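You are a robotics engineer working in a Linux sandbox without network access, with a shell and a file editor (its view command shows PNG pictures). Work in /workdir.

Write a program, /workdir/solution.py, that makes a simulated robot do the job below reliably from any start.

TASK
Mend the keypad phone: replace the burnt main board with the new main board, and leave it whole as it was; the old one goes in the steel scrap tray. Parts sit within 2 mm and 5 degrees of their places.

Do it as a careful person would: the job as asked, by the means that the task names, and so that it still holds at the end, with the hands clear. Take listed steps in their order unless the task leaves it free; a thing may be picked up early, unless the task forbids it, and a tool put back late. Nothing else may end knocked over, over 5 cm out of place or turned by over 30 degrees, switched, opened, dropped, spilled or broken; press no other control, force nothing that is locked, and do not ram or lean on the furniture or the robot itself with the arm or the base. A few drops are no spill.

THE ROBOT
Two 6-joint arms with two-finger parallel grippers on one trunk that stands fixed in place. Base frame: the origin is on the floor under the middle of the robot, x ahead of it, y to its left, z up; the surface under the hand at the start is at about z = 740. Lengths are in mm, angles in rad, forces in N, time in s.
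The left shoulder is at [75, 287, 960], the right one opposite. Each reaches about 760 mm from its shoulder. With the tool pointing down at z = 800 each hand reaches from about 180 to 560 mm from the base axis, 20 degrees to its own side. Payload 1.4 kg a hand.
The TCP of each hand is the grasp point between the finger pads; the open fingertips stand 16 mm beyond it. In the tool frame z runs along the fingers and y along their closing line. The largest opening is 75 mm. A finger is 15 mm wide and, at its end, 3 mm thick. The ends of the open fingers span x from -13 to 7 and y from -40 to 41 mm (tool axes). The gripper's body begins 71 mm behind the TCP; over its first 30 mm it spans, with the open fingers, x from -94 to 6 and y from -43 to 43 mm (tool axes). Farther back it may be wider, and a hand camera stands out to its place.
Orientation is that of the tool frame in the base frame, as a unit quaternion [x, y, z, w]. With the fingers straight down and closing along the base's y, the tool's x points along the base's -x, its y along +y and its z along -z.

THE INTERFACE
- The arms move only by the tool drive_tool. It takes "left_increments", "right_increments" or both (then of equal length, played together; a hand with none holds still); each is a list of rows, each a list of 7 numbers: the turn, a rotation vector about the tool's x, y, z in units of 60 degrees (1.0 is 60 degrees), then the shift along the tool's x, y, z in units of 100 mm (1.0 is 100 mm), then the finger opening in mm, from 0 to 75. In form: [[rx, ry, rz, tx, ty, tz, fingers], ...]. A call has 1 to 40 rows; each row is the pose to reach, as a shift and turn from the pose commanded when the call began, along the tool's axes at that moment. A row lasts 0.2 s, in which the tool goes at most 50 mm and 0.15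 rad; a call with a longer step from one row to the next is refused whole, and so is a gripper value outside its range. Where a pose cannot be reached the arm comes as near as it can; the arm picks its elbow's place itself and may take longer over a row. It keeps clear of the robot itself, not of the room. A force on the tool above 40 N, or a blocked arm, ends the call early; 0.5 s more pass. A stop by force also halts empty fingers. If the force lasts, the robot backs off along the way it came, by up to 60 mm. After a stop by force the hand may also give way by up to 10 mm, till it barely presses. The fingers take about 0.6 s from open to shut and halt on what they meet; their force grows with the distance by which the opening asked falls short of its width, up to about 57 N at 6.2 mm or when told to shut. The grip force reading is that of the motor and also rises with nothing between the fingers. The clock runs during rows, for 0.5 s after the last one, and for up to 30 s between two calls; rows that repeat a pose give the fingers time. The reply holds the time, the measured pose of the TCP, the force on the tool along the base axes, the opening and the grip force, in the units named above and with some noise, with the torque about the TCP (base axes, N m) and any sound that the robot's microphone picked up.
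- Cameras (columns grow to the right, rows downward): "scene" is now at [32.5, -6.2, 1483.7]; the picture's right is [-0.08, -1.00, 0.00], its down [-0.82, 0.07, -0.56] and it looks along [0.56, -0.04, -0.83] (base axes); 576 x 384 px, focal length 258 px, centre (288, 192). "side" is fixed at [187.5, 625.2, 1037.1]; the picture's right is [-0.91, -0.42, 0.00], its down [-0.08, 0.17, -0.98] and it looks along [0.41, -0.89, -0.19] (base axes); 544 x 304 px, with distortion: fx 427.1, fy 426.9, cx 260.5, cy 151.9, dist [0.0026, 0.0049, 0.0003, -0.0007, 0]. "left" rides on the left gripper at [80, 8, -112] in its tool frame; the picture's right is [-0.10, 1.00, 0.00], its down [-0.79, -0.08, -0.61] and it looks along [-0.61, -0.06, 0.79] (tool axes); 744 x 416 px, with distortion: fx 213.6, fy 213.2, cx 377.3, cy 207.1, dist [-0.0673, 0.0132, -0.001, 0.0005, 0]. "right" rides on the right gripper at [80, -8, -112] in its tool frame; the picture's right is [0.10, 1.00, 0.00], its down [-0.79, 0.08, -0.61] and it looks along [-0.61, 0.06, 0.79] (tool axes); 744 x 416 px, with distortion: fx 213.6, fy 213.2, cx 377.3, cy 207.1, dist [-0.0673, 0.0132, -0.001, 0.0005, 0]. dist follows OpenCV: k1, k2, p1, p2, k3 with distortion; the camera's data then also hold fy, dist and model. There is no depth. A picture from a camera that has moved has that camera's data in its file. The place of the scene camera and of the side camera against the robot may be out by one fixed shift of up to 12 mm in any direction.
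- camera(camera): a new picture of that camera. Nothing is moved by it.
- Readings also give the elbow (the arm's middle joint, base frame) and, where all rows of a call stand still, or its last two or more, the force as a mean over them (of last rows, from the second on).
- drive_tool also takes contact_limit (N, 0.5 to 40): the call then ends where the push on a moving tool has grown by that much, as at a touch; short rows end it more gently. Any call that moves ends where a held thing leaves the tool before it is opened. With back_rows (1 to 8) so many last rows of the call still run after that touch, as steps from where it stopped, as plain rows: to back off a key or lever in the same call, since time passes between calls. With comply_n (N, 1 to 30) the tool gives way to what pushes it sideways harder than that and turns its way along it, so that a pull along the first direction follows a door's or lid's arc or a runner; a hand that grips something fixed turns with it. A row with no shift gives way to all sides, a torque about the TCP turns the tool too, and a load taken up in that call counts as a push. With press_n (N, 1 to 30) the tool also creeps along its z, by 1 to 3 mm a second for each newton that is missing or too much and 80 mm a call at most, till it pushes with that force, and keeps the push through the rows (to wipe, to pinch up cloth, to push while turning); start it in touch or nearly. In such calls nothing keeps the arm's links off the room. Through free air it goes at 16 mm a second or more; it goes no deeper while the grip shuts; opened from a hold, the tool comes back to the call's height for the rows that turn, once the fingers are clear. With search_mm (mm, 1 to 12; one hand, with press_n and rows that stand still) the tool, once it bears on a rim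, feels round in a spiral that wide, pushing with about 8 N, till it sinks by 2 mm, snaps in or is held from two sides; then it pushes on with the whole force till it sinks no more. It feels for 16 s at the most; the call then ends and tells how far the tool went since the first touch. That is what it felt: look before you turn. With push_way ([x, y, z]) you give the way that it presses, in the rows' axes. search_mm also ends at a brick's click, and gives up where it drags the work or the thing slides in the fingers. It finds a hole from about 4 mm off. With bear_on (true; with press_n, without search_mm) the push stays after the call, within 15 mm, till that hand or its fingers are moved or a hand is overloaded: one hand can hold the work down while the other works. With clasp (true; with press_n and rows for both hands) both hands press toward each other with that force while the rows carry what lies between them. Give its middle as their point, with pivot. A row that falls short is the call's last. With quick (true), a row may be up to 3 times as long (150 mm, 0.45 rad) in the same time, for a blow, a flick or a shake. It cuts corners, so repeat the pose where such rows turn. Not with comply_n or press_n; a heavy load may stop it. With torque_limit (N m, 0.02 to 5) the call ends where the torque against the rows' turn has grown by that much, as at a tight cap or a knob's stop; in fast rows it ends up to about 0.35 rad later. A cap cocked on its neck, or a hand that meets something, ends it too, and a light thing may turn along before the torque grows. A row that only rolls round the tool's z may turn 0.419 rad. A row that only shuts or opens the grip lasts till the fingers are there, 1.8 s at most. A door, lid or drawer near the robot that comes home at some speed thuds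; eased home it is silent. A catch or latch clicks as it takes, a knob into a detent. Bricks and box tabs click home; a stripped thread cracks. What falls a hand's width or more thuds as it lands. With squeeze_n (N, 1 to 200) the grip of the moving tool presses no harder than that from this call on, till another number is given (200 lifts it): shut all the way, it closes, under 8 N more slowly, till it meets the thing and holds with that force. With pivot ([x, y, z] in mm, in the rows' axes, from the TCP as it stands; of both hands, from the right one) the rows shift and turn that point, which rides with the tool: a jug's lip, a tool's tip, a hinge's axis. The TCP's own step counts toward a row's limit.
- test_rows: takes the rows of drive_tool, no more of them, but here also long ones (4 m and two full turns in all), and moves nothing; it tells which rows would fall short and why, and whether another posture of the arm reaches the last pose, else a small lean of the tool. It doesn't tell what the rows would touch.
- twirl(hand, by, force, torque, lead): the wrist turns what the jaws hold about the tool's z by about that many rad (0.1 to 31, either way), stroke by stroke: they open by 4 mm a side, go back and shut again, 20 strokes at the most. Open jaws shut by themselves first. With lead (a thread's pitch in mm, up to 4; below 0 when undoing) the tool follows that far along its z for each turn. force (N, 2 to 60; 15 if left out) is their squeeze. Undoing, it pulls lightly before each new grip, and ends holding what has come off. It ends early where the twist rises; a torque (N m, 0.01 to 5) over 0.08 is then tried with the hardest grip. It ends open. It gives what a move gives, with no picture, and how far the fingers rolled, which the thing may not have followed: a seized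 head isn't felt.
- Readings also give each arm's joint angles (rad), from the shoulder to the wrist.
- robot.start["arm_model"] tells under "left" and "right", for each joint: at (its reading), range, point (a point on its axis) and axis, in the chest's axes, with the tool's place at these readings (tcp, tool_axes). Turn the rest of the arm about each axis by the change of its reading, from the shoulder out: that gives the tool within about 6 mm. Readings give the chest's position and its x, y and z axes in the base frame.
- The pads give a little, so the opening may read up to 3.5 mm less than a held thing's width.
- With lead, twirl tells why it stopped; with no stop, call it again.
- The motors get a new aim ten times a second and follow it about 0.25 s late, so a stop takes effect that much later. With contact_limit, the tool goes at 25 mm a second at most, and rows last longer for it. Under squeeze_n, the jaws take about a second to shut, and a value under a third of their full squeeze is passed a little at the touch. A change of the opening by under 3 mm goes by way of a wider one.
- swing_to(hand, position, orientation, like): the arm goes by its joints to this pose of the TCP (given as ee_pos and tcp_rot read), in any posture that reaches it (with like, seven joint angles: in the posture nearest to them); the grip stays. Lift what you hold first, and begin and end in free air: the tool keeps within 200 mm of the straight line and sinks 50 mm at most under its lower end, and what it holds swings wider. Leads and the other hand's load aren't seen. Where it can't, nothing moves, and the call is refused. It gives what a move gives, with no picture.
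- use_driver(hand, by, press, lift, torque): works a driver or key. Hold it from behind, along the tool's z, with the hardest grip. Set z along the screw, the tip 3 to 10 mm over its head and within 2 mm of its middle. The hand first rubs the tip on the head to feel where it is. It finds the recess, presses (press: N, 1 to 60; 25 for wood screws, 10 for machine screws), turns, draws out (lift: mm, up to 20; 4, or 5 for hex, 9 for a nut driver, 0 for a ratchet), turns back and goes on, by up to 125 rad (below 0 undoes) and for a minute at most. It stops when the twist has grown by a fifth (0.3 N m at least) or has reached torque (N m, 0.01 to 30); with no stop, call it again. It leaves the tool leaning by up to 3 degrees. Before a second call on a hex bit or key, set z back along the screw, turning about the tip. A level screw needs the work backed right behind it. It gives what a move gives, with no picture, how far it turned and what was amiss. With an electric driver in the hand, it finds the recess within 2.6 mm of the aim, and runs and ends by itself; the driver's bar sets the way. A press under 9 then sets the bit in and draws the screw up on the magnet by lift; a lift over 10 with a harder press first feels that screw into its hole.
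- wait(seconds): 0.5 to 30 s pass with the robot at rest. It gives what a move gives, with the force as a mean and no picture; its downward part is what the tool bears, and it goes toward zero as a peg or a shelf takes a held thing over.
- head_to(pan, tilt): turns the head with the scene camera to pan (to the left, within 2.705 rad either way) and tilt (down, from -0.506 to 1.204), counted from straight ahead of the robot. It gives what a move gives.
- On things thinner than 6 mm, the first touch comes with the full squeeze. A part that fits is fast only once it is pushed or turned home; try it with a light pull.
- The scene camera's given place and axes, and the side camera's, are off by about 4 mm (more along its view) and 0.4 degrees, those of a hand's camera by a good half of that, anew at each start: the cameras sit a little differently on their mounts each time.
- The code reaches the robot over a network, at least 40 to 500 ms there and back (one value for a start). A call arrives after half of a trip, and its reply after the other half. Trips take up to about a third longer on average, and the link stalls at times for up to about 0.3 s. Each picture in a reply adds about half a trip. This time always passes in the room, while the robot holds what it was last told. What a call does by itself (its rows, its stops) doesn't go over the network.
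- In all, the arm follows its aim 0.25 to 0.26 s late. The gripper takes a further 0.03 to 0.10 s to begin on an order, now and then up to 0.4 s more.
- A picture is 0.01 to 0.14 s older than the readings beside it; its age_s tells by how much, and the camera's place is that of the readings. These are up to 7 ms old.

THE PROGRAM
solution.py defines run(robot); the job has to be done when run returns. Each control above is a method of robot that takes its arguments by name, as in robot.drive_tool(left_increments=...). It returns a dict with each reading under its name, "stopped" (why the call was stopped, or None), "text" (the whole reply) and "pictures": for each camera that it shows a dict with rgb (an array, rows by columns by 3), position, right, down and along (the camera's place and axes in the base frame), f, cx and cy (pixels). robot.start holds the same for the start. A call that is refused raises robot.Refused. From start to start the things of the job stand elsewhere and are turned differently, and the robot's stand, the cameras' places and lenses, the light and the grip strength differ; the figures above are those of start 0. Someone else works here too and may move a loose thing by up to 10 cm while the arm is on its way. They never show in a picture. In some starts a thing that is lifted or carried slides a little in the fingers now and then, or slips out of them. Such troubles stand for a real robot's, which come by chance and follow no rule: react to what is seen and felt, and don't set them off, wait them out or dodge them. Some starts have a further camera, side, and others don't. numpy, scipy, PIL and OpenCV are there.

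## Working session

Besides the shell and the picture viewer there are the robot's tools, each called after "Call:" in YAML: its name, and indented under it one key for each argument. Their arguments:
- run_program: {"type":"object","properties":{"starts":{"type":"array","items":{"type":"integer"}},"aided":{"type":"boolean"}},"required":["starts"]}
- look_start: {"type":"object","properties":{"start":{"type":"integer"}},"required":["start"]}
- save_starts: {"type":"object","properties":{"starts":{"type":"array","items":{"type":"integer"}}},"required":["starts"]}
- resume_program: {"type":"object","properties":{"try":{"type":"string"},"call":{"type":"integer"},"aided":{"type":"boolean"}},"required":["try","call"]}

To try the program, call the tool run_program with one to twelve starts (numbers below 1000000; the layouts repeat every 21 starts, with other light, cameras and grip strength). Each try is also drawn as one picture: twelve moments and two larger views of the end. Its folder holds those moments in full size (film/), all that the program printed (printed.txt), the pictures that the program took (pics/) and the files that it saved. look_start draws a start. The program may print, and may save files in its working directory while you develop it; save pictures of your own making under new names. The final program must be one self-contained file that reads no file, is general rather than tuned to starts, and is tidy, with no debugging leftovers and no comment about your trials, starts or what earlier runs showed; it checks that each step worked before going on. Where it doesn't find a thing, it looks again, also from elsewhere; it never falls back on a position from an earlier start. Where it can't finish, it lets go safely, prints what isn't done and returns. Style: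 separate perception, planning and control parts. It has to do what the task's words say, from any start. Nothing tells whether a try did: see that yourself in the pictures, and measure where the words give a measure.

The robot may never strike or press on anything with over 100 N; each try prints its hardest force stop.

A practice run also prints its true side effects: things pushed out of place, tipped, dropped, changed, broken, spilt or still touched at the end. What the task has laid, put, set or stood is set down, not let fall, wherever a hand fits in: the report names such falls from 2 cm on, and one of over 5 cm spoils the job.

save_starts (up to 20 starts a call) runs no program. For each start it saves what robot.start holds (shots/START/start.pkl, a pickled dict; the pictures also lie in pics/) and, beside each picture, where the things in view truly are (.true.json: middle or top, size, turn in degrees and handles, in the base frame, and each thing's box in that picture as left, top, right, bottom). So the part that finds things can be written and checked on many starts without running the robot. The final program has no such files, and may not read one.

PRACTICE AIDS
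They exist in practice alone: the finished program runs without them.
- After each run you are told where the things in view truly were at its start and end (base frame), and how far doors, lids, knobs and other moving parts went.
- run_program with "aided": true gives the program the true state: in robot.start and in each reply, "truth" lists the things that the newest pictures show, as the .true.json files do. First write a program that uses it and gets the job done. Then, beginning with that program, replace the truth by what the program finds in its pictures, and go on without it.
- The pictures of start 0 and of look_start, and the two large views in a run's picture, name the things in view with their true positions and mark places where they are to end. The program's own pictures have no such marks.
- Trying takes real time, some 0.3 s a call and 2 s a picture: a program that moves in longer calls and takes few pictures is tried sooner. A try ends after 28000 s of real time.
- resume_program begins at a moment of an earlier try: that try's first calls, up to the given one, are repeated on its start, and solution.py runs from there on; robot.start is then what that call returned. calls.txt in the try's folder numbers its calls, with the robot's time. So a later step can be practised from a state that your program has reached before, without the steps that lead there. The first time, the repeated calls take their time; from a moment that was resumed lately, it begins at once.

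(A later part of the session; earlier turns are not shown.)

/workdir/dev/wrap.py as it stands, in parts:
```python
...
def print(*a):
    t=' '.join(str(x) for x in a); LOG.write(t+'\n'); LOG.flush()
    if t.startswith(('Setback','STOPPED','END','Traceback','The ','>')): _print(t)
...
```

```bash
cd /workdir; cat dev/wrap.py; ls runs/031_start6; cat dev/new.py
```

```text
# ---------------- DEV WRAPPER ----------------
import pickle,time,os,sys,traceback
np.set_printoptions(precision=2,suppress=True,linewidth=200)
def pk(x): return np.array2string(np.asarray(x,float),precision=1,floatmode='fixed',separator=' ').replace('  ',' ').replace('  ',' ')
_print=print; LOG=open('log.txt','w')
def print(*a):
    t=' '.join(str(x) for x in a); LOG.write(t+'\n'); LOG.flush()
    if t.startswith(('Setback','STOPPED','END','Traceback','The ','>')): _print(t)
NAMES={'back cover':'red back cover','battery':'blue phone battery','middle frame':'grey middle frame','burnt board':'burnt main board','new board':'new main board','scrap tray':'steel scrap tray'}
class Proxy:
    def __init__(s,robot,n=0): s._r=robot; s.start=robot.start; s.Refused=robot.Refused; s.n=n; s.clock=0; s.npic=0; s.truth={}
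    def __getattr__(s,k):
        if k.startswith('_'): raise AttributeError(k)
        def call(**kw):
            r=getattr(s._r,k)(**kw); s.n+=1; s.clock=r.get('clock',s.clock)
            if k=='camera':
                d=dict(r['pictures'][kw['camera']]); d['rgb']=cv2.imencode('.png',d['rgb'])[1]; PICS[s.n]=d
            if k=='camera': s.npic+=1; s.last=r; s.truth={t['name']:t for t in r.get('truth') or []}
            ex=[l[:150] for l in r['text'].split('\n') if k!='camera' and ('out of reach' in l or not l.startswith(('left','right','clock','chest','head')))]
            if ex: print('   #%d t%.0f'%(s.n,s.clock),ex)
            return r
        return call
FITS=[]; CUR={}; PICS={}
def _shape_name(sh): return next((k for k,v in globals().items() if isinstance(v,Shape) and (v is sh or v.edges is sh)),'JIG')
_follow=follow
def follow(picture,shape,guess,near,far,solids=()):
    m=_follow(picture,shape,guess,near,far,solids); CUR.setdefault('f',[]).append('%s %.2f j%.1f/%.1f'%(_shape_name(shape)[:3],m.score,*gap(guess,m.pose)))
    FITS.append(dict(call=picture.call,side=picture.side,width=picture.width,mount=picture.mount,shape=_shape_name(shape),edges=shape.data if _shape_name(shape)=='JIG' else None,guess=guess,near=near,far=far,solids=solids,pose=m.pose,score=m.score,where=sys._getframe(3).f_code.co_name)); return m
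_search=search
def search(picture,camera,shape,middle,*a):
    ms=_search(picture,camera,shape,middle,*a); print('    search',_shape_name(shape),' | '.join('%.2f %s %d t%.0f'%(m.score,(camera@m.pose)[:3,3].round(),yaw_of(camera@m.pose),tilt_of(camera@m.pose)) for m in ms[:3])); return ms
_look=Hand.look
def look(self):
    p=_look(self); p.call=self.robot.n; p.side=self.side; p.width=self.width; p.mount=self.mount; return p
Hand.look=look
_observe=Repair.observe
def observe(self,hand,thing=None,*a,**k):
    CUR['f']=[]
    try: return _observe(self,hand,thing,*a,**k)
    finally:
        part=hand.load or thing; s=''
        if part is not None and part.pose is not None:
            if isinstance(part,Part) and gap(part.pose,self.phone)[0]<45: s='seat'+pk(twist_of(inverse(self.phone)@part.pose))
            else: s='at'+pk(part.pose[:3,3])+' y%.0f t%.1f'%(yaw_of(part.pose),tilt_of(part.pose))
            if isinstance(part,Part): s+=' tips'+pk(np.r_[apply(inverse(part.pose)@hand.tool,FINGERTIP)[:2],apply(inverse(part.pose)@hand.tool,[FINGERTIP+(0,k*part.width/2,0) for k in(-1,1)])[:,2]])
            t=self.robot.truth.get(NAMES[part.name])
            if t: s+=' T%s %d/%d'%([int(v) for v in t['centre']],t['yaw'],t['tilt'])
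        print('  #%d %s %s'%(self.robot.n,sys._getframe(1).f_code.co_name[:7],' '.join(CUR['f'])),s)
Repair.observe=observe
_choose=choose_grip
def choose_grip(arms,part,*a):
    r=_choose(arms,part,*a); print('    grip',part.name,r[0],'lean %.0f ease %.2f'%(180-tilt_of(r[1]),r[2])); return r
SET=[]
_drive=Hand.drive
def drive(self,path):
    f=sys._getframe(1)
    try: _drive(self,path)
    finally: SET.append((self.robot.n,f.f_code.co_name,f.f_back.f_code.co_name,self.side,path[-1],self.reading,self.trim.copy(),self.angles,self.width,self.squeeze))
Hand.drive=drive
def snapshot(rep,k):
    robot=rep.robot; h=rep.hands['left']; r=h.resting; h.drive([h.command]); h.resting=r
    rep.robot=None
    for h in rep.hands.values(): h.robot=None
    S={'rep':{a:v for a,v in vars(rep).items() if a not in('hand','hands','arms','parts','cover','battery','frame','burnt','new','tray','stack')},'hands':{s:{a:(vars(v) if a=='arm' else v and v.name if a=='load' else v) for a,v in vars(h).items()} for s,h in rep.hands.items()},
       'things':{t.name:(t.pose,t.snapped) for t in (*rep.parts,rep.tray)},'side':rep.hand.side,'n':robot.n}
    pickle.dump(S,open(f'state{k}.pkl','wb')); print(f'STATE {k} at call {robot.n} t {robot.clock} pics {robot.npic}')
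    rep.robot=robot
    for h in rep.hands.values(): h.robot=robot
def revive(robot,run,k):
    S=pickle.load(open(f'/workdir/runs/{run}/state{k}.pkl','rb')); robot.n=S['n']; real=robot.start
    robot.start=pickle.load(open('/workdir/shots/0/start.pkl','rb')); rep=Repair(robot); robot.start=real; vars(rep).update(S['rep']); rep.robot=robot
    by={t.name:t for t in (*rep.parts,rep.tray)}
    for n,(p,seat) in S['things'].items():
        by[n].pose=p; by[n].snapped=bool(seat)
    rep.hand=rep.hands[S.get('side','left')]
    for s,h in rep.hands.items():
        d=dict(S['hands'][s]); vars(h.arm).update(d.pop('arm')); d['load']=by.get(d['load']); vars(h).update(d); h.robot=robot; h.note(real)
    return rep
RESUME=None; STOP=99; EXPERIMENT=None; SNAP=True
def run(robot):
    robot=Proxy(robot); t0=time.time(); c0=time.process_time()
    rep=revive(robot,*RESUME) if RESUME else Repair(robot); steps=rep.steps()
    try:
        for k,(words,action,arguments) in enumerate(steps):
            if RESUME and k<RESUME[1]: continue
            if k>=STOP: break
            try: action(*arguments)
            except (Setback,Stuck,robot.Refused) as trouble: print('STOPPED',repr(trouble)); break
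            print('Done:',words)
            if SNAP: snapshot(rep,k+1)
        if EXPERIMENT: EXPERIMENT(rep)
        else: rep.withdraw()
    except Exception: print(traceback.format_exc())
    finally:
        pickle.dump((FITS,SET),open('fits.pkl','wb')); pickle.dump(PICS,open('allpics.pkl','wb')); print('END t',robot.clock,'calls',robot.n,'pics',robot.npic,'real %.0f cpu %.0f'%(time.time()-t0,time.process_time()-c0))
allpics.pkl
calls.txt
film
film.png
fits.pkl
log.txt
pics
printed.txt
solution.py
import pickle,time,glob,sys
for _f in sorted(glob.glob('/workdir/src/[a-e]_*.py')): exec(open(_f).read())
np.set_printoptions(precision=2,suppress=True,linewidth=200)
def pk(x): return np.array2string(np.asarray(x,float),precision=1,floatmode='fixed',separator=' ')
def tool_of(r,side): return pose(Rotation.from_quat(r[side+'_tcp_rot']).as_matrix(),r[side+'_ee_pos'])
_st=pickle.load(open('/workdir/shots/0/start.pkl','rb'))
MOUNT={s:inverse(tool_of(_st,s))@Picture(_st['pictures'][s]).camera for s in('left','right')}
def oldpic(e):
    tag,cam,r,ar=e; p=Picture(r['pictures'][cam]); p.truth={t['name']:t for t in r.get('truth') or []}
    if cam in MOUNT: p.mask_gripper(MOUNT[cam],ar[cam+'_grip_width']); p.side=cam; p.w=ar[cam+'_grip_width']
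    return p
def draw(pic,items,box=None,sc=4,gamma=0.6,rot=True):
    if box is None:
        uv=np.concatenate([pic.project(apply(M,E.place)) for E,M,_ in items if len(E)]); h,w=pic.image.shape[:2]
        lo=np.clip(uv.min(0)-10,0,[w-20,h-20]).astype(int); hi=np.clip(uv.max(0)+10,lo+20,[w,h]).astype(int); box=(*lo,*hi)
    im=(255*(pic.image[box[1]:box[3],box[0]:box[2],::-1]/255.)**gamma).astype(np.uint8)
    im=cv2.resize(im,None,fx=sc,fy=sc,interpolation=cv2.INTER_CUBIC)
    for E,M,c in items:
        for u in (pic.project(apply(M,E.place))-box[:2]+0.5)*sc-0.5: cv2.circle(im,(int(round(u[0])),int(round(u[1]))),1,c,-1)
    return im[::-1,::-1].copy() if rot else im
def seen(shape,M): return in_sight(shape.edges,inverse(M)[:3,3],shape.solids)
def tile(ims,cols,out='tmp/m.png',labels=None):
    H=max(i.shape[0] for i in ims);W=max(i.shape[1] for i in ims)
    ims=[cv2.copyMakeBorder(i,0,H-i.shape[0],0,W-i.shape[1],0) for i in ims]
    for i,l in zip(ims,labels or []): cv2.putText(i,str(l),(3,14),0,0.5,(0,255,255),1)
    while len(ims)%cols: ims.append(np.zeros_like(ims[0]))
    cv2.imwrite(out,np.vstack([np.hstack(ims[i:i+cols]) for i in range(0,len(ims),cols)]))
import json,os
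_AP={}
def runpic(run,call,side=None,mount=None,width=None):
    if _AP.get('run')!=run: _AP.update(run=run,d=pickle.load(open(f'/workdir/runs/{run}/allpics.pkl','rb')))
    d=dict(_AP['d'][call]); d['rgb']=cv2.imdecode(d['rgb'],1); p=Picture(d)
    if mount is not None: p.mask_gripper(mount,width)
    return p
def fits(run): return pickle.load(open(f'/workdir/runs/{run}/fits.pkl','rb'))[0]
def fitpic(run,f): return runpic(run,f['call'],f['side'],f['mount'],f['width'])
def overlay(run,call,sc=4,only=None,dots=True):
    F=[f for f in fits(run) if f['call']==call and (only is None or f['shape'] in only)]; p=fitpic(run,F[0]); items=[]
    for f,c in zip(F,[(0,255,0),(0,0,255),(255,255,0),(255,0,255)]):
        E=in_sight(globals()[f['shape']].edges if f.get('edges') is None else Edges(f['edges']),inverse(f['pose'])[:3,3],f['solids']); items.append((E[p.shows(apply(f['pose'],E.place))],f['pose'],c))
    return draw(p,items,sc=sc)
def support(pic,E,M,solids=()):
    E=in_sight(E,inverse(M)[:3,3],solids); E=E[pic.shows(apply(M,E.place))]; px,nr,sc=traced(pic,E,M); o,w=steps_across(pic,E,px,nr,3,3)
    return E,np.minimum(1.5*(w*np.exp(-.5*(o/.5)**2)).max(1),1)
def showfit(run,f,sc=5,edges=None,M=None,dots=True):
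    pic=fitpic(run,f); M=f['pose'] if M is None else M; E,g=support(pic,edges or globals()[f['shape']].edges,M,f['solids'])
    return draw(pic,[(E[g>0.6],M,(0,255,0)),(E[g<=0.6],M,(0,0,255))],sc=sc)
```

```bash
cd /workdir; grep -n "drop middle" -A60 runs/031_start6/log.txt | cut -c1-200 | head -70
```

```text
57:> drop middle frame travel 0.73 [477.9 55.8 800.9]
58-Setback: the middle frame left the fingers.
59-    search JIG 0.50 [519.  14. 770.] 91 t1 | 0.50 [519.  14. 770.] -88 t1 | 0.33 [531.  10. 771.] 79 t1
60-    search JIG 0.57 [521.  14. 771.] 90 t1 | 0.57 [521.  14. 771.] -89 t1 | 0.31 [536.  14. 768.] -93 t3
61-    search FRAME 0.49 [475.  45. 742.] -95 t9 | 0.48 [547.  27. 740.] 88 t5 | 0.45 [547.  27. 740.] -92 t3
62-    search FRAME 0.51 [462.  55. 771.] -89 t13 | 0.44 [462.  32. 771.] 90 t12 | 0.40 [523.  14. 767.] -94 t5
63-    search FRAME 0.60 [ 532. -189.  742.] -96 t0 | 0.58 [ 532. -189.  742.] 95 t0 | 0.51 [540.  29. 741.] -95 t0
64-    search FRAME 0.51 [ 533. -169.  742.] -85 t2 | 0.50 [ 536. -186.  748.] -90 t2 | 0.42 [ 537. -188.  740.] 94 t0
65-    search FRAME 0.53 [ 507. -161.  769.] 95 t4 | 0.52 [ 508. -178.  768.] 93 t2 | 0.48 [ 485. -176.  768.] -93 t3
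66-    search FRAME 0.51 [ 533. -169.  742.] -85 t1 | 0.44 [ 537. -186.  746.] -95 t3 | 0.43 [ 540. -188.  743.] 98 t4
67-    search FRAME 0.55 [ 507. -178.  769.] 93 t2 | 0.54 [ 505. -155.  770.] -85 t3 | 0.47 [ 503. -176.  772.] -96 t3
68-    grip middle frame right lean 30 ease 0.69
69-  #140 inspect FRA 0.41 j8.5/3.2 at[ 506.7 -177.8 769.2] y94 t2.2 tips[ 5.1 -1.5 36.3 36.7] T[456, 46, 760] -94/36
70-Setback: the middle frame is not seen where it should be.
71-    search JIG 0.42 [517.  17. 775.] -87 t3 | 0.42 [517.  17. 776.] 92 t3 | 0.29 [529.  14. 770.] -94 t2
72-    search JIG 0.66 [521.  14. 772.] 91 t1 | 0.66 [521.  14. 772.] -88 t1 | 0.35 [520. -36. 768.] 90 t5
73-    search FRAME 0.49 [ 532. -178.  743.] -91 t2 | 0.47 [ 531. -191.  745.] 90 t2 | 0.47 [ 529. -191.  747.] -91 t3
74-    search FRAME 0.51 [ 504. -192.  764.] -85 t5 | 0.51 [ 507. -177.  759.] -89 t1 | 0.49 [ 512. -192.  769.] 91 t7
75-    search FRAME 0.60 [ 532. -190.  742.] -96 t0 | 0.57 [ 533. -190.  742.] 95 t0 | 0.53 [540.  28. 741.] -95 t0
76-    search FRAME 0.49 [ 535. -185.  735.] 90 t3 | 0.47 [ 533. -176.  741.] -90 t3 | 0.46 [ 529. -189.  747.] -91 t3
77-    search FRAME 0.50 [ 501. -191.  770.] -89 t2 | 0.48 [ 514. -191.  768.] 92 t8 | 0.48 [ 507. -195.  760.] -90 t4
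78-    search FRAME 0.47 [ 532. -185.  742.] 91 t3 | 0.45 [ 533. -177.  741.] -91 t3 | 0.44 [ 529. -190.  747.] -91 t3
79-    search FRAME 0.49 [ 501. -191.  770.] -89 t2 | 0.48 [ 514. -192.  768.] 91 t8 | 0.47 [ 508. -196.  760.] -90 t4
80-    search FRAME 0.49 [ 531. -128.  739.] 2 t3 | 0.47 [ 532. -191.  744.] 90 t4 | 0.43 [ 532. -179.  744.] -91 t6
81-    search FRAME 0.44 [ 605. -194.  769.] 92 t4 | 0.43 [ 509. -204.  763.] -90 t3 | 0.42 [ 513. -185.  773.] -86 t7
82-    search FRAME 0.53 [ 534. -186.  741.] -89 t1 | 0.52 [ 534. -186.  741.] 90 t1 | 0.51 [ 533. -174.  742.] -90 t1
83-    search FRAME 0.56 [ 509. -187.  758.] 92 t2 | 0.55 [ 510. -187.  757.] -88 t2 | 0.48 [ 507. -168.  760.] 91 t1
84-    grip middle frame right lean 30 ease 0.69
85-  #161 inspect FRA 0.38 j7.6/1.8 at[ 509.3 -187.3 757.5] y92 t2.3 tips[ 5.4 -1.5 38.4 38.7] T[456, 46, 760] -94/36
86-Setback: the middle frame is not seen where it should be.
87-    search JIG 0.51 [516.  18. 773.] 91 t4 | 0.51 [516.  18. 773.] -88 t4 | 0.28 [528.  16. 769.] -95 t1
88-    search JIG 0.69 [520.  16. 770.] -88 t1 | 0.69 [520.  16. 770.] 91 t1 | 0.38 [520. -34. 762.] 90 t6
89-    search FRAME 0.46 [ 530. -191.  747.] -91 t3 | 0.46 [ 535. -178.  742.] -93 t5 | 0.46 [ 532. -191.  745.] 90 t2
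90-    search FRAME 0.48 [ 508. -196.  760.] -90 t3 | 0.48 [ 507. -193.  762.] 93 t4 | 0.46 [ 498. -195.  772.] -88 t2
91-    search FRAME 0.60 [ 532. -189.  742.] -96 t0 | 0.58 [ 533. -190.  742.] 95 t0 | 0.53 [540.  28. 741.] -94 t0
92-    search FRAME 0.47 [ 531. -184.  744.] 91 t4 | 0.45 [ 534. -176.  740.] -92 t6 | 0.44 [ 529. -189.  747.] -91 t4
93-    search FRAME 0.50 [ 508. -191.  759.] -88 t4 | 0.48 [ 601. -162.  772.] -87 t4 | 0.47 [ 515. -191.  767.] 91 t7
94-    search FRAME 0.48 [ 535. -185.  735.] 89 t3 | 0.44 [ 529. -189.  747.] -91 t3 | 0.43 [ 518. -185.  738.] 89 t4
95-    search FRAME 0.48 [ 515. -191.  767.] 91 t7 | 0.47 [ 508. -195.  760.] -90 t5 | 0.47 [ 518. -191.  762.] -86 t7
96-    search FRAME 0.49 [ 532. -128.  739.] 2 t2 | 0.47 [ 533. -191.  743.] 90 t5 | 0.45 [ 532. -179.  745.] -92 t6
97-    search FRAME 0.44 [ 502. -207.  773.] -89 t1 | 0.44 [ 509. -205.  763.] -90 t2 | 0.38 [ 510. -205.  762.] 87 t3
98-    search FRAME 0.55 [ 512. -188.  754.] 90 t4 | 0.52 [ 535. -186.  740.] 89 t2 | 0.52 [ 535. -187.  740.] -90 t1
99-    search FRAME 0.55 [ 510. -188.  757.] 92 t3 | 0.52 [ 509. -171.  758.] 92 t3 | 0.51 [ 507. -188.  761.] -90 t1
100-    grip middle frame right lean 30 ease 0.69
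101-  #183 inspect FRA 0.36 j10.0/5.1 at[ 510.1 -188.0 757.2] y92 t3.3 tips[ 5.4 -1.4 38.7 38.7] T[456, 46, 760] -94/36
102-Setback: the middle frame is not seen where it should be.
103-    search JIG 0.57 [521.  18. 769.] -89 t2 | 0.57 [521.  18. 769.] 90 t2 | 0.53 [517.  19. 773.] -88 t3
104-    search FRAME 0.50 [ 533. -179.  744.] -90 t2 | 0.49 [ 532. -193.  746.] 91 t3 | 0.47 [ 518. -194.  747.] 89 t8
105-    search FRAME 0.52 [ 504. -194.  766.] -85 t6 | 0.50 [ 517. -194.  764.] -85 t9 | 0.50 [ 513. -194.  770.] 92 t8
106-    search FRAME 0.61 [ 532. -189.  742.] -96 t0 | 0.57 [ 533. -190.  742.] 95 t0 | 0.53 [540.  28. 741.] -95 t0
107-    search FRAME 0.49 [ 533. -178.  743.] -90 t3 | 0.46 [ 536. -187.  739.] 89 t4 | 0.43 [ 519. -187.  738.] 90 t1
108-    search FRAME 0.49 [ 509. -178.  761.] -88 t4 | 0.48 [ 520. -192.  763.] -85 t9 | 0.47 [ 515. -193.  770.] 92 t9
109-    search FRAME 0.48 [ 533. -178.  743.] -90 t2 | 0.47 [ 536. -188.  738.] 89 t4 | 0.46 [ 535. -188.  737.] -89 t4
110-    search FRAME 0.51 [ 509. -178.  761.] -89 t4 | 0.51 [ 505. -194.  766.] -85 t6 | 0.48 [ 519. -193.  764.] -85 t10
111-    search FRAME 0.50 [ 532. -129.  741.] 2 t2 | 0.48 [ 534. -188.  743.] 91 t6 | 0.45 [ 532. -181.  745.] -91 t5
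112-    search FRAME 0.43 [ 514. -188.  775.] -86 t7 | 0.40 [ 509. -207.  763.] 87 t2 | 0.39 [ 508. -207.  765.] -91 t1
113-    search FRAME 0.56 [ 535. -187.  740.] 90 t1 | 0.54 [ 535. -188.  741.] -89 t1 | 0.49 [ 533. -168.  744.] -91 t2
114-    search FRAME 0.56 [ 510. -189.  757.] 92 t3 | 0.49 [ 492. -183.  780.] -89 t2 | 0.46 [ 506. -174.  764.] 94 t6
115-    grip middle frame right lean 30 ease 0.69
116-  #203 inspect FRA 0.48 j5.7/1.3 at[ 532.1 -190.6 743.9] y91 t1.2 tips[ 7.4 -3.6 32.2 32.5] T[456, 46, 760] -94/36
117-  #208 pick FRA 0.42 j1.1/0.6 at[ 532.1 -190.6 743.9] y91 t1.2 tips[ 3.6 -2.3 11.9 13.1] T[456, 46, 760] -94/36
```

View /workdir/runs/031_start6/film.png

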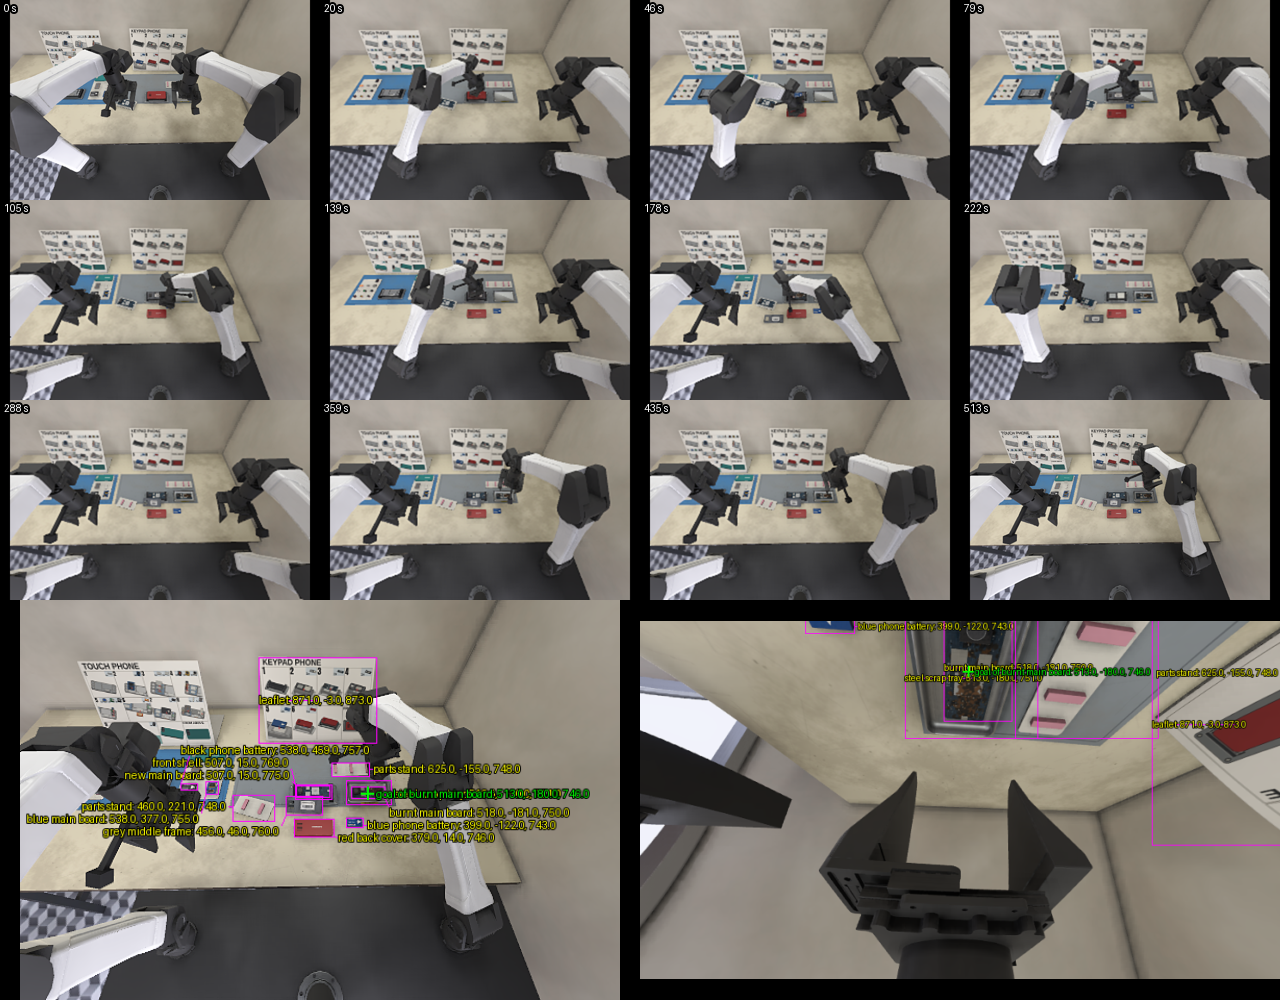

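```bash
cd /workdir; tail -22 runs/031_start6/log.txt | cut -c1-230; echo ==12; grep -A32 "drop burnt" runs/031_start12/log.txt | cut -c1-170; echo ==17; grep -A18 "drop back" runs/031_start17/log.txt | cut -c1-170
```

```text
    search FRAME 0.50 [ 532. -129.  741.] 2 t2 | 0.48 [ 534. -188.  743.] 91 t6 | 0.45 [ 532. -181.  745.] -91 t5
    search FRAME 0.43 [ 514. -188.  775.] -86 t7 | 0.40 [ 509. -207.  763.] 87 t2 | 0.39 [ 508. -207.  765.] -91 t1
    search FRAME 0.56 [ 535. -187.  740.] 90 t1 | 0.54 [ 535. -188.  741.] -89 t1 | 0.49 [ 533. -168.  744.] -91 t2
    search FRAME 0.56 [ 510. -189.  757.] 92 t3 | 0.49 [ 492. -183.  780.] -89 t2 | 0.46 [ 506. -174.  764.] 94 t6
    grip middle frame right lean 30 ease 0.69
  #203 inspect FRA 0.48 j5.7/1.3 at[ 532.1 -190.6 743.9] y91 t1.2 tips[ 7.4 -3.6 32.2 32.5] T[456, 46, 760] -94/36
  #208 pick FRA 0.42 j1.1/0.6 at[ 532.1 -190.6 743.9] y91 t1.2 tips[ 3.6 -2.3 11.9 13.1] T[456, 46, 760] -94/36
Setback: the middle frame is not seen where it should be.
   #212 t497 ['right hand out of reach, approached as far as the arm can: row 4 (row 4: joint 4 at its end (1 is at the shoulder); short by 10.0 mm and 0.0 rad)']
Setback: the right hand cannot reach so far.
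   #215 t500 ['right hand out of reach, approached as far as the arm can: row 2 (row 2: joint 4 at its end (1 is at the shoulder); short by 6.0 mm and 0.0 rad)']
Setback: the right hand cannot reach so far.
   #218 t503 ['right hand out of reach, approached as far as the arm can: row 2 (row 2: joint 4 at its end (1 is at the shoulder); short by 6.0 mm and 0.0 rad)']
Setback: the right hand cannot reach so far.
   #221 t507 ['right hand out of reach, approached as far as the arm can: row 3 (row 3: joint 4 at its end (1 is at the shoulder); short by 8.0 mm and 0.0 rad)']
Setback: the right hand cannot reach so far.
   #224 t510 ['right hand out of reach, approached as far as the arm can: row 2 (row 2: joint 4 at its end (1 is at the shoulder); short by 7.0 mm and 0.0 rad)']
Setback: the right hand cannot reach so far.
STOPPED Stuck('the middle frame could not be handled')
   #227 t513 ['right hand out of reach, approached as far as the arm can: row 2 (row 2: joint 4 at its end (1 is at the shoulder); short by 7.0 mm and 0.0 rad)']
The right hand is not back at rest: the right hand cannot reach so far.
END t 513.0 calls 227 pics 69 real 690 cpu 103
==12
> drop burnt board travel 0.60 [518.8 -51.7 796.1]
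Setback: the burnt board left the fingers.
    search JIG 0.84 [518.  68. 770.] -90 t1 | 0.84 [518.  68. 770.] 89 t1 | 0.74 [521.  61. 764.] -89 t3
    search BOARD 0.64 [528. -61. 750.] -91 t7 | 0.32 [531. -58. 749.] 87 t4 | 0.29 [536. -24. 745.] 85 t5
    search BOARD 0.68 [519. -57. 761.] -89 t10 | 0.33 [513. -25. 771.] 0 t3 | 0.33 [545. -25. 767.] 0 t9
    grip burnt board right lean 20 ease 0.93
    search JIG 0.64 [515.  99. 773.] 89 t3 | 0.64 [515.  99. 773.] -90 t3 | 0.57 [512.  90. 778.] 89 t3
  #72 inspect BOA 0.60 j17.4/3.6 at[517.7 -72.0 769.0] y-87 t12.2 tips[-66.3 2.4 28.9 28.1] T[511, -58, 764] -88/10
  #74 pick BOA 0.53 j3.3/0.6 at[516.8 -74.9 770.4] y-86 t12.0 tips[-47.1 -1.4 2.6 2.6] T[511, -60, 764] -88/10
  #76 pick BOA 0.23 j4.7/7.0 at[516.8 -74.9 770.4] y-86 t12.0 tips[-43.3 -3.1 4.3 4.3] T[509, -60, 765] -90/13
Setback: the burnt board is not seen where it should be.
    search JIG 0.70 [510.  59. 781.] 90 t2 | 0.70 [510.  59. 781.] -89 t2 | 0.68 [514.  66. 774.] 88 t2
    search BOARD 0.55 [534. -64. 751.] -87 t11 | 0.26 [534. -28. 743.] 94 t6 | 0.26 [500. -63. 746.] -88 t6
    search BOARD 0.38 [518. -72. 772.] -82 t4 | 0.29 [513. -34. 774.] 96 t5 | 0.27 [486. -52. 773.] -89 t3
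    grip burnt board right lean 25 ease 0.91
  #86 inspect BOA 0.58 j19.4/6.2 at[517.2 -61.3 760.8] y-90 t13.0 tips[-36.5 11.8 29.8 31.0] T[509, -60, 765] -90/13
  #91 pick BOA 0.61 j3.8/0.4 at[516.0 -59.6 757.7] y-90 t13.0 tips[-39.3 5.3 21.7 21.8] T[509, -60, 765] -90/13
  #96 pick BOA 0.61 j0.5/0.1 at[515.7 -59.7 757.3] y-90 t13.0 tips[-39.3 5.5 21.8 21.8] T[509, -60, 765] -90/13
  #101 pick BOA 0.61 j0.7/0.0 at[515.4 -59.2 756.9] y-90 t13.0 tips[-39.3 5.5 22.0 21.9] T[509, -60, 765] -90/13
  #106 pick BOA 0.60 j0.3/0.1 at[515.4 -58.9 756.9] y-90 t12.9 tips[-39.3 5.4 22.1 22.0] T[509, -60, 765] -90/13
  #111 pick BOA 0.61 j0.3/0.1 at[515.3 -58.6 756.8] y-90 t12.9 tips[-39.3 5.9 22.0 21.9] T[509, -60, 765] -90/13
  #116 pick BOA 0.60 j0.2/0.1 at[515.1 -58.6 756.9] y-90 t12.8 tips[-39.3 6.2 21.9 21.8] T[509, -60, 765] -90/13
  #121 pick BOA 0.60 j0.3/0.2 at[515.2 -58.6 756.6] y-90 t12.9 tips[-39.3 6.1 22.1 21.9] T[509, -60, 765] -90/13
Setback: the fingers do not settle round the burnt board.
    search JIG 0.71 [517.  67. 771.] -90 t0 | 0.71 [517.  67. 771.] 89 t0 | 0.68 [521.  76. 764.] -91 t4
    search BOARD 0.56 [531. -65. 751.] -87 t10 | 0.27 [532. -29. 742.] 93 t6 | 0.26 [500. -63. 741.] -93 t6
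    search BOARD 0.38 [517. -71. 770.] -83 t4 | 0.33 [ 396. -103.  772.] -93 t8 | 0.28 [510. -34. 774.] 97 t7
    grip burnt board right lean 25 ease 0.91
  #131 inspect BOA 0.60 j16.4/5.3 at[517.4 -61.1 759.6] y-90 t13.1 tips[-33.5 11.2 32.1 33.3] T[509, -60, 765] -90/13
  #136 pick BOA 0.60 j4.7/0.4 at[515.7 -58.9 755.8] y-91 t13.1 tips[-37.0 3.3 22.0 21.8] T[509, -60, 765] -90/13
  #141 pick BOA 0.61 j0.7/0.2 at[515.6 -58.3 755.5] y-90 t12.9 tips[-37.2 3.3 22.3 21.8] T[509, -60, 765] -90/13
  #146 pick BOA 0.60 j0.2/0.1 at[515.7 -58.4 755.6] y-90 t12.9 tips[-37.3 3.3 22.3 21.8] T[509, -60, 765] -90/13
  #151 pick BOA 0.60 j0.2/0.0 at[515.8 -58.3 755.5] y-90 t13.0 tips[-37.5 3.2 22.2 21.8] T[509, -60, 765] -90/13
==17
> drop back cover travel 0.54 [453.1 19.0 789.6]
Setback: the back cover left the fingers.
    search JIG 0.85 [522.  18. 771.] 88 t1 | 0.85 [522.  18. 771.] -91 t1 | 0.73 [525.  10. 764.] -89 t5
    search COVER 0.96 [444.  19. 739.] -91 t0 | 0.63 [444.  19. 739.] 88 t0 | 0.39 [445. -11. 739.] -91 t7
    search COVER 0.95 [443.  19. 740.] -90 t1 | 0.56 [424.  21. 769.] -92 t8 | 0.39 [436.  20. 763.] 88 t1
    grip back cover left lean 15 ease 0.95
  #25 inspect COV 0.98 j2.9/0.9 at[443.1 21.9 738.8] y-91 t0.4 tips[ 0.8 -0.2 40.1 41.4] T[428, 17, 746] -90/0
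  #30 pick COV 0.98 j0.7/0.2 at[442.6 22.0 738.4] y-91 t0.3 tips[-2.2 2.8 6.8 7.7] T[428, 17, 746] -90/0
  #35 pick COV 0.98 j0.4/0.2 at[442.9 22.2 738.5] y-91 t0.5 tips[-2.5 1.7 6.2 7.6] T[428, 17, 746] -90/0
  #40 pick COV 0.98 j0.2/0.1 at[443.0 22.0 738.5] y-91 t0.4 tips[-3.6 0.5 7.0 7.8] T[428, 17, 746] -90/0
  #45 pick COV 0.99 j0.4/0.1 at[443.0 21.8 738.3] y-91 t0.3 tips[-3.6 0.4 6.9 7.7] T[428, 17, 746] -90/0
  #50 pick COV 0.99 j0.4/0.1 at[443.1 22.1 738.2] y-91 t0.4 tips[-3.1 0.2 6.5 7.7] T[428, 17, 746] -90/0
  #55 pick COV 0.99 j0.9/0.1 at[442.5 21.4 738.2] y-91 t0.5 tips[-3.5 0.9 6.7 7.7] T[428, 17, 746] -90/0
  #60 pick COV 0.99 j0.2/0.1 at[442.5 21.2 738.3] y-91 t0.4 tips[-3.3 1.1 6.7 7.7] T[428, 17, 746] -90/0
Setback: the fingers do not settle round the back cover.
    search JIG 0.92 [523.  21. 771.] 88 t1 | 0.92 [523.  21. 771.] -91 t1 | 0.56 [523.   7. 770.] 88 t1
    search COVER 0.97 [442.  16. 738.] -91 t1 | 0.65 [442.  16. 739.] 89 t1 | 0.49 [441.  29. 741.] -91 t2
    search COVER 0.97 [441.  17. 740.] -90 t2 | 0.54 [430.  18. 757.] 88 t10 | 0.53 [420.  19. 770.] -93 t9
    grip back cover left lean 15 ease 0.95
```

```bash
cd /workdir; for s in 4 10; do echo ==$s; grep -A22 "drop middle" runs/031_start$s/log.txt | cut -c1-170; done
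```

```text
==4
> drop middle frame travel 0.33 [470.5 80.5 793.6]
Setback: the middle frame left the fingers.
    search JIG 0.57 [508.  20. 770.] 89 t1 | 0.57 [508.  19. 770.] -90 t1 | 0.23 [514.  18. 767.] 68 t1
    search FRAME 0.69 [461.  77. 756.] -90 t23 | 0.51 [533.  28. 743.] 84 t7 | 0.51 [596. 195. 737.] -72 t9
    search FRAME 0.60 [459.  77. 759.] -91 t20 | 0.57 [558. 191. 770.] 104 t1 | 0.57 [561. 186. 768.] -75 t0
    grip middle frame left lean 15 ease 0.95
  #55 inspect FRA 0.84 j4.9/11.4 at[465.5 74.5 756.8] y-92 t33.9 tips[-5.4 18.6 39.7 29.2] T[456, 70, 760] -90/36
  #60 pick FRA 0.76 j1.6/0.4 at[466.7 75.5 756.7] y-92 t34.2 tips[-2.0 1.3 4.9 5.2] T[456, 70, 760] -90/36
  #65 pick FRA 0.76 j0.4/0.2 at[467.1 75.6 756.7] y-92 t34.4 tips[-3.2 2.8 4.0 4.6] T[456, 70, 760] -90/36
  #70 pick FRA 0.77 j0.3/0.1 at[466.8 75.6 756.6] y-92 t34.4 tips[-3.1 2.3 4.3 5.1] T[456, 70, 760] -90/36
  #75 pick FRA 0.76 j0.3/0.2 at[466.7 75.6 756.4] y-92 t34.5 tips[-2.4 2.5 4.4 4.9] T[456, 70, 760] -90/36
  #80 pick FRA 0.75 j0.3/0.1 at[466.8 75.7 756.7] y-92 t34.6 tips[-2.2 2.3 4.5 5.3] T[456, 70, 760] -90/36
  #85 pick FRA 0.77 j0.2/0.2 at[466.8 75.9 756.6] y-92 t34.5 tips[-3.3 2.4 4.3 5.2] T[456, 70, 760] -90/36
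  #90 pick FRA 0.77 j0.2/0.1 at[466.7 75.8 756.5] y-92 t34.4 tips[-3.4 2.4 4.4 5.4] T[456, 70, 760] -90/36
Setback: the fingers do not settle round the middle frame.
    search JIG 0.56 [510.  21. 770.] -91 t1 | 0.56 [510.  22. 770.] 88 t1 | 0.23 [516.  19. 767.] -111 t1
    search FRAME 0.65 [459.  75. 757.] -90 t23 | 0.51 [594. 198. 736.] -73 t9 | 0.49 [593. 198. 737.] 105 t9
    search FRAME 0.58 [559. 184. 768.] -74 t0 | 0.57 [556. 189. 770.] 104 t0 | 0.52 [446.  80. 775.] -90 t13
    grip middle frame left lean 15 ease 0.95
  #100 inspect FRA 0.87 j5.5/11.2 at[463.8 71.3 757.1] y-92 t33.8 tips[-7.0 17.7 38.9 28.6] T[456, 70, 760] -90/36
  #105 pick FRA 0.77 j2.3/0.5 at[465.6 72.7 757.3] y-92 t34.0 tips[-1.2 1.0 5.0 5.7] T[456, 70, 760] -90/36
  #110 pick FRA 0.79 j0.4/0.2 at[465.3 72.5 757.2] y-92 t34.1 tips[-3.5 3.4 3.7 4.4] T[456, 70, 760] -90/36
  #115 pick FRA 0.78 j0.4/0.2 at[465.5 72.6 757.0] y-92 t34.4 tips[-3.4 1.6 4.9 5.7] T[456, 70, 760] -90/36
==10
> drop middle frame travel 0.29 [477.2 106.5 792.2]
Setback: the middle frame left the fingers.
    search JIG 0.52 [513.  61. 771.] 88 t0 | 0.52 [513.  61. 770.] -91 t0 | 0.20 [518.  59. 772.] 67 t1
    search JIG 0.58 [512.  60. 770.] 88 t0 | 0.58 [512.  60. 770.] -91 t0 | 0.37 [497.  60. 771.] 86 t1
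    search FRAME 0.67 [471. 108. 758.] -92 t21 | 0.46 [542.  70. 744.] 85 t10 | 0.41 [383.  72. 758.] -89 t3
    search FRAME 0.62 [469. 109. 761.] -93 t18 | 0.46 [509.  59. 771.] -87 t1 | 0.39 [509.  81. 772.] -87 t1
    grip middle frame left lean 15 ease 0.95
  #79 inspect JIG 0.83 j1.0/0.5 FRA 0.82 j1.7/17.6 at[472.1 107.2 757.2] y-93 t38.7 tips[-6.3 25.8 38.8 22.3] T[461, 109, 761] -92/39
  #84 pick JIG 0.77 j0.9/0.3 FRA 0.75 j2.4/0.3 at[470.1 105.7 757.1] y-93 t38.4 tips[-2.9 5.5 2.4 3.4] T[460, 107, 761] -92/38
  #89 pick JIG 0.77 j0.5/0.2 FRA 0.76 j0.3/0.3 at[470.3 105.6 756.9] y-93 t38.1 tips[-3.5 2.5 4.6 6.0] T[460, 107, 761] -92/38
  #94 pick JIG 0.76 j0.4/0.1 FRA 0.73 j0.1/0.1 at[470.2 105.6 756.9] y-93 t38.0 tips[-2.6 3.4 3.9 5.3] T[460, 107, 761] -92/38
  #99 pick JIG 0.77 j0.2/0.1 FRA 0.76 j0.1/0.2 at[470.3 105.7 756.9] y-93 t37.9 tips[-3.2 2.1 4.8 5.9] T[460, 107, 761] -92/38
  #104 pick JIG 0.78 j0.3/0.0 FRA 0.77 j0.1/0.2 at[470.2 105.6 756.9] y-93 t37.8 tips[-2.9 2.5 4.4 5.7] T[460, 107, 761] -92/38
  #109 pick JIG 0.77 j0.3/0.2 FRA 0.78 j0.2/0.1 at[470.3 105.5 756.9] y-93 t37.8 tips[-4.2 1.5 5.2 5.9] T[460, 107, 761] -92/38
  #114 pick JIG 0.78 j0.5/0.2 FRA 0.75 j0.0/0.1 at[470.3 105.5 756.8] y-93 t37.8 tips[-3.2 2.9 4.2 5.1] T[460, 107, 761] -92/38
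Setback: the fingers do not settle round the middle frame.
    search JIG 0.46 [515.  65. 768.] 90 t1 | 0.46 [515.  65. 768.] -89 t1 | 0.42 [459.  98. 768.] 90 t3
    search JIG 0.58 [513.  62. 770.] 88 t1 | 0.58 [513.  62. 770.] -91 t1 | 0.37 [498.  62. 770.] 87 t2
    search FRAME 0.48 [543.  71. 743.] 84 t6 | 0.46 [473. 104. 743.] -95 t5 | 0.40 [384.  72. 756.] -89 t4
    search FRAME 0.50 [467. 108. 762.] -92 t15 | 0.42 [509.  59. 771.] -85 t2 | 0.39 [459.  89. 771.] 89 t12
    search FRAME 0.57 [589. 288. 742.] 112 t0 | 0.57 [590. 289. 741.] -67 t0 | 0.47 [532.  75. 742.] -92 t0
    search FRAME 0.51 [577. 292. 749.] -65 t14 | 0.48 [593. 289. 736.] -66 t2 | 0.48 [583. 303. 743.] -69 t5
    search FRAME 0.43 [564. 302. 762.] -65 t7 | 0.39 [570. 281. 765.] 111 t5 | 0.37 [571. 282. 764.] -70 t7
```

```bash
cd /workdir
grep -h -B3 "grip middle frame" runs/02[4-9]_*/log.txt runs/030_*/log.txt | grep "search FRAME" | cut -c1-130 | head -40; echo; grep -h -B3 "grip battery" runs/02[4-9]_*/log.txt runs/03*/log.txt | grep "search BATT" | cut -c1-130 | head -20
```

```text
    search FRAME 0.85 [ 431. -204.  745.] -89 t5 | 0.57 [ 430. -228.  745.] 90 t4 | 0.53 [ 432. -204.  743.] 90 t5
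    search FRAME 0.81 [ 429. -204.  747.] -90 t4 | 0.52 [ 420. -231.  759.] 91 t8 | 0.47 [ 415. -204.  779.] 86 t4
    search FRAME 0.74 [439. 157. 745.] -88 t11 | 0.47 [443. 158. 749.] 90 t4 | 0.45 [441. 133. 743.] 96 t2
    search FRAME 0.53 [560. 271. 766.] 112 t4 | 0.53 [562. 272. 765.] -67 t4 | 0.46 [509.  80. 770.] -90 t2
    search FRAME 0.74 [438. 158. 744.] -88 t11 | 0.46 [443. 158. 748.] 90 t4 | 0.45 [440. 133. 742.] 96 t2
    search FRAME 0.56 [554. 269. 770.] -68 t2 | 0.48 [508.  80. 770.] -89 t3 | 0.45 [426. 162. 759.] -84 t7
    search FRAME 0.77 [438. 158. 744.] -88 t11 | 0.46 [443. 158. 748.] 90 t4 | 0.44 [440. 133. 742.] 96 t2
    search FRAME 0.60 [557. 270. 768.] -67 t2 | 0.52 [558. 271. 766.] 113 t3 | 0.51 [421. 161. 759.] -85 t7
    search FRAME 0.75 [438. 158. 745.] -88 t11 | 0.46 [443. 159. 749.] 90 t3 | 0.43 [441. 134. 742.] 95 t3
    search FRAME 0.54 [558. 271. 768.] -67 t3 | 0.48 [507.  81. 771.] -90 t3 | 0.48 [560. 271. 767.] 113 t3
    search FRAME 0.75 [439. 158. 744.] -88 t11 | 0.47 [443. 158. 749.] 90 t4 | 0.44 [441. 133. 742.] 96 t1
    search FRAME 0.59 [558. 271. 768.] -67 t3 | 0.51 [559. 271. 767.] 113 t3 | 0.45 [509.  81. 769.] -90 t3
    search FRAME 0.75 [438. 157. 744.] -88 t12 | 0.47 [443. 158. 748.] 90 t4 | 0.43 [440. 133. 742.] 96 t3
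    search FRAME 0.58 [554. 269. 769.] -67 t2 | 0.50 [421. 161. 758.] -85 t7 | 0.50 [557. 270. 766.] 112 t3
    search FRAME 0.76 [438. 158. 744.] -88 t12 | 0.46 [443. 158. 748.] 90 t4 | 0.44 [440. 133. 742.] 96 t4
    search FRAME 0.57 [554. 269. 769.] -68 t2 | 0.49 [558. 271. 765.] 112 t3 | 0.46 [426. 162. 759.] -84 t7
    search FRAME 0.77 [438. 157. 745.] -89 t11 | 0.46 [443. 158. 749.] 90 t4 | 0.44 [440. 133. 742.] 95 t3
    search FRAME 0.56 [557. 270. 767.] -67 t2 | 0.49 [559. 270. 766.] 112 t3 | 0.49 [421. 161. 759.] -86 t7
    search FRAME 0.76 [439. 158. 745.] -89 t11 | 0.47 [443. 158. 749.] 90 t4 | 0.44 [440. 133. 743.] 96 t2
    search FRAME 0.58 [556. 270. 769.] -68 t2 | 0.51 [559. 271. 766.] 113 t3 | 0.50 [421. 162. 760.] -85 t7
    search FRAME 0.79 [ 326. -111.  743.] -85 t2 | 0.55 [ 328. -134.  742.] 95 t3 | 0.50 [ 325. -111.  744.] 95 t3
    search FRAME 0.79 [ 325. -111.  743.] -84 t2 | 0.52 [ 324. -132.  750.] 95 t7 | 0.47 [ 320. -112.  756.] 94 t7
    search FRAME 0.91 [357. 246. 737.] -88 t1 | 0.62 [355. 223. 741.] 91 t2 | 0.61 [357. 246. 738.] 92 t1
    search FRAME 0.68 [347. 242. 754.] -87 t7 | 0.68 [349. 248. 750.] -87 t5 | 0.54 [347. 242. 753.] 92 t6
    search FRAME 0.89 [ 343. -118.  743.] -91 t0 | 0.67 [ 342. -142.  742.] 88 t0 | 0.54 [ 517. -134.  746.] -93 t2
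    search FRAME 0.69 [ 336. -111.  757.] -90 t7 | 0.56 [ 483. -102.  772.] -86 t4 | 0.55 [ 487. -125.  769.] 92 t3
    search FRAME 0.90 [ 340. -229.  739.] -86 t0 | 0.62 [ 340. -229.  738.] 94 t3 | 0.58 [ 523. -285.  740.] -91 t7
    search FRAME 0.66 [ 336. -232.  748.] -87 t5 | 0.54 [ 490. -283.  774.] -93 t2 | 0.50 [ 489. -266.  772.] -91 t3

    search BATTERY 0.86 [442. -25. 736.] -92 t2 | 0.76 [445. -27. 732.] -98 t6 | 0.73 [441. -49. 736.] 87 t5
    search BATTERY 0.60 [422. -11. 765.] -90 t9 | 0.39 [420. -36. 778.] 90 t5 | 0.33 [421. -18. 769.] 174 t3
    search BATTERY 0.71 [538. -11. 744.] -84 t7 | 0.67 [536.  -1. 745.] -85 t8 | 0.57 [540. -26. 743.] 93 t7
    search BATTERY 0.91 [516.   6. 770.] -88 t6 | 0.66 [516. -17. 774.] 91 t6 | 0.63 [513.   7. 773.] -76 t7
    search BATTERY 0.76 [541. 122. 744.] -104 t7 | 0.52 [538. 105. 742.] 78 t8 | 0.42 [541. 117. 742.] 76 t7
    search BATTERY 0.97 [519. 134. 771.] -101 t4 | 0.95 [516. 135. 775.] -97 t8 | 0.70 [514. 111. 771.] 78 t5
    search BATTERY 0.92 [ 405. -213.  735.] -89 t2 | 0.79 [ 406. -214.  735.] -95 t4 | 0.69 [ 405. -237.  736.] 90 t4
    search BATTERY 0.58 [ 385. -215.  764.] -89 t8 | 0.55 [ 388. -218.  759.] -100 t12 | 0.33 [ 384. -244.  763.] 90 t2
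    search BATTERY 0.71 [536. -78. 745.] -89 t9 | 0.49 [536. -96. 743.] 90 t7 | 0.38 [540. -82. 739.] 91 t4
    search BATTERY 0.87 [517. -83. 769.] -89 t2 | 0.75 [517. -84. 769.] -94 t3 | 0.68 [ 517. -107.  768.] 89 t3
    search BATTERY 0.90 [430. -31. 736.] -94 t1 | 0.82 [432. -33. 733.] -98 t5 | 0.73 [428. -55. 736.] 84 t4
    search BATTERY 0.60 [412. -18. 764.] -93 t7 | 0.38 [406. -42. 780.] 87 t5 | 0.26 [408. -24. 768.] 76 t5
    search BATTERY 0.91 [452. -66. 735.] -89 t1 | 0.83 [455. -68. 732.] -93 t5 | 0.72 [452. -90. 736.] 89 t4
    search BATTERY 0.58 [433. -53. 765.] -89 t8 | 0.34 [430. -74. 767.] 90 t2 | 0.33 [429. -61. 768.] 92 t4
```

```bash
cd /workdir; python3 - <<'E'
import re,glob,collections,numpy as np
d=collections.defaultdict(list)
for f in glob.glob('runs/02[78]_*/log.txt'):
    for l in open(f):
        m=re.match(r'\s+#\d+ (\w+) (.*)',l)
        if m and ' at[' in l:
            for s,v in re.findall(r'(FRA|BAT|COV|BOA|TRA) (\d\.\d\d)',l): d[s,m[1]].append(float(v))
for k in sorted(d): print(k,len(d[k]),np.percentile(d[k],[0,5,25,50,100]).round(2))
E
```

```text
('BAT', 'inspect') 25 [0.85 0.85 0.95 1.   1.  ]
('BAT', 'lift') 25 [0.87 0.91 0.94 1.   1.  ]
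('BAT', 'park') 24 [0.84 0.87 0.98 1.   1.  ]
('BAT', 'pick') 26 [0.9  0.93 0.94 1.   1.  ]
('BOA', 'inspect') 24 [0.67 0.72 0.75 0.78 0.85]
('BOA', 'lift') 24 [0.65 0.7  0.76 0.8  0.87]
('BOA', 'pick') 24 [0.64 0.68 0.71 0.73 0.8 ]
('BOA', 'scrap') 48 [0.56 0.59 0.64 0.68 0.78]
('COV', 'inspect') 25 [0.22 0.92 0.98 0.99 1.  ]
('COV', 'lift') 24 [0.95 0.96 0.98 0.98 0.99]
('COV', 'park') 24 [0.92 0.97 0.98 0.98 1.  ]
('COV', 'pick') 24 [0.91 0.94 0.97 0.98 0.99]
('FRA', 'inspect') 28 [0.09 0.13 0.86 0.9  0.95]
('FRA', 'lift') 24 [0.61 0.71 0.73 0.79 0.96]
('FRA', 'park') 24 [0.8  0.85 0.88 0.89 0.95]
('FRA', 'pick') 25 [0.75 0.82 0.84 0.85 0.98]
('TRA', 'scrap') 48 [0.55 0.57 0.62 0.66 0.79]
```

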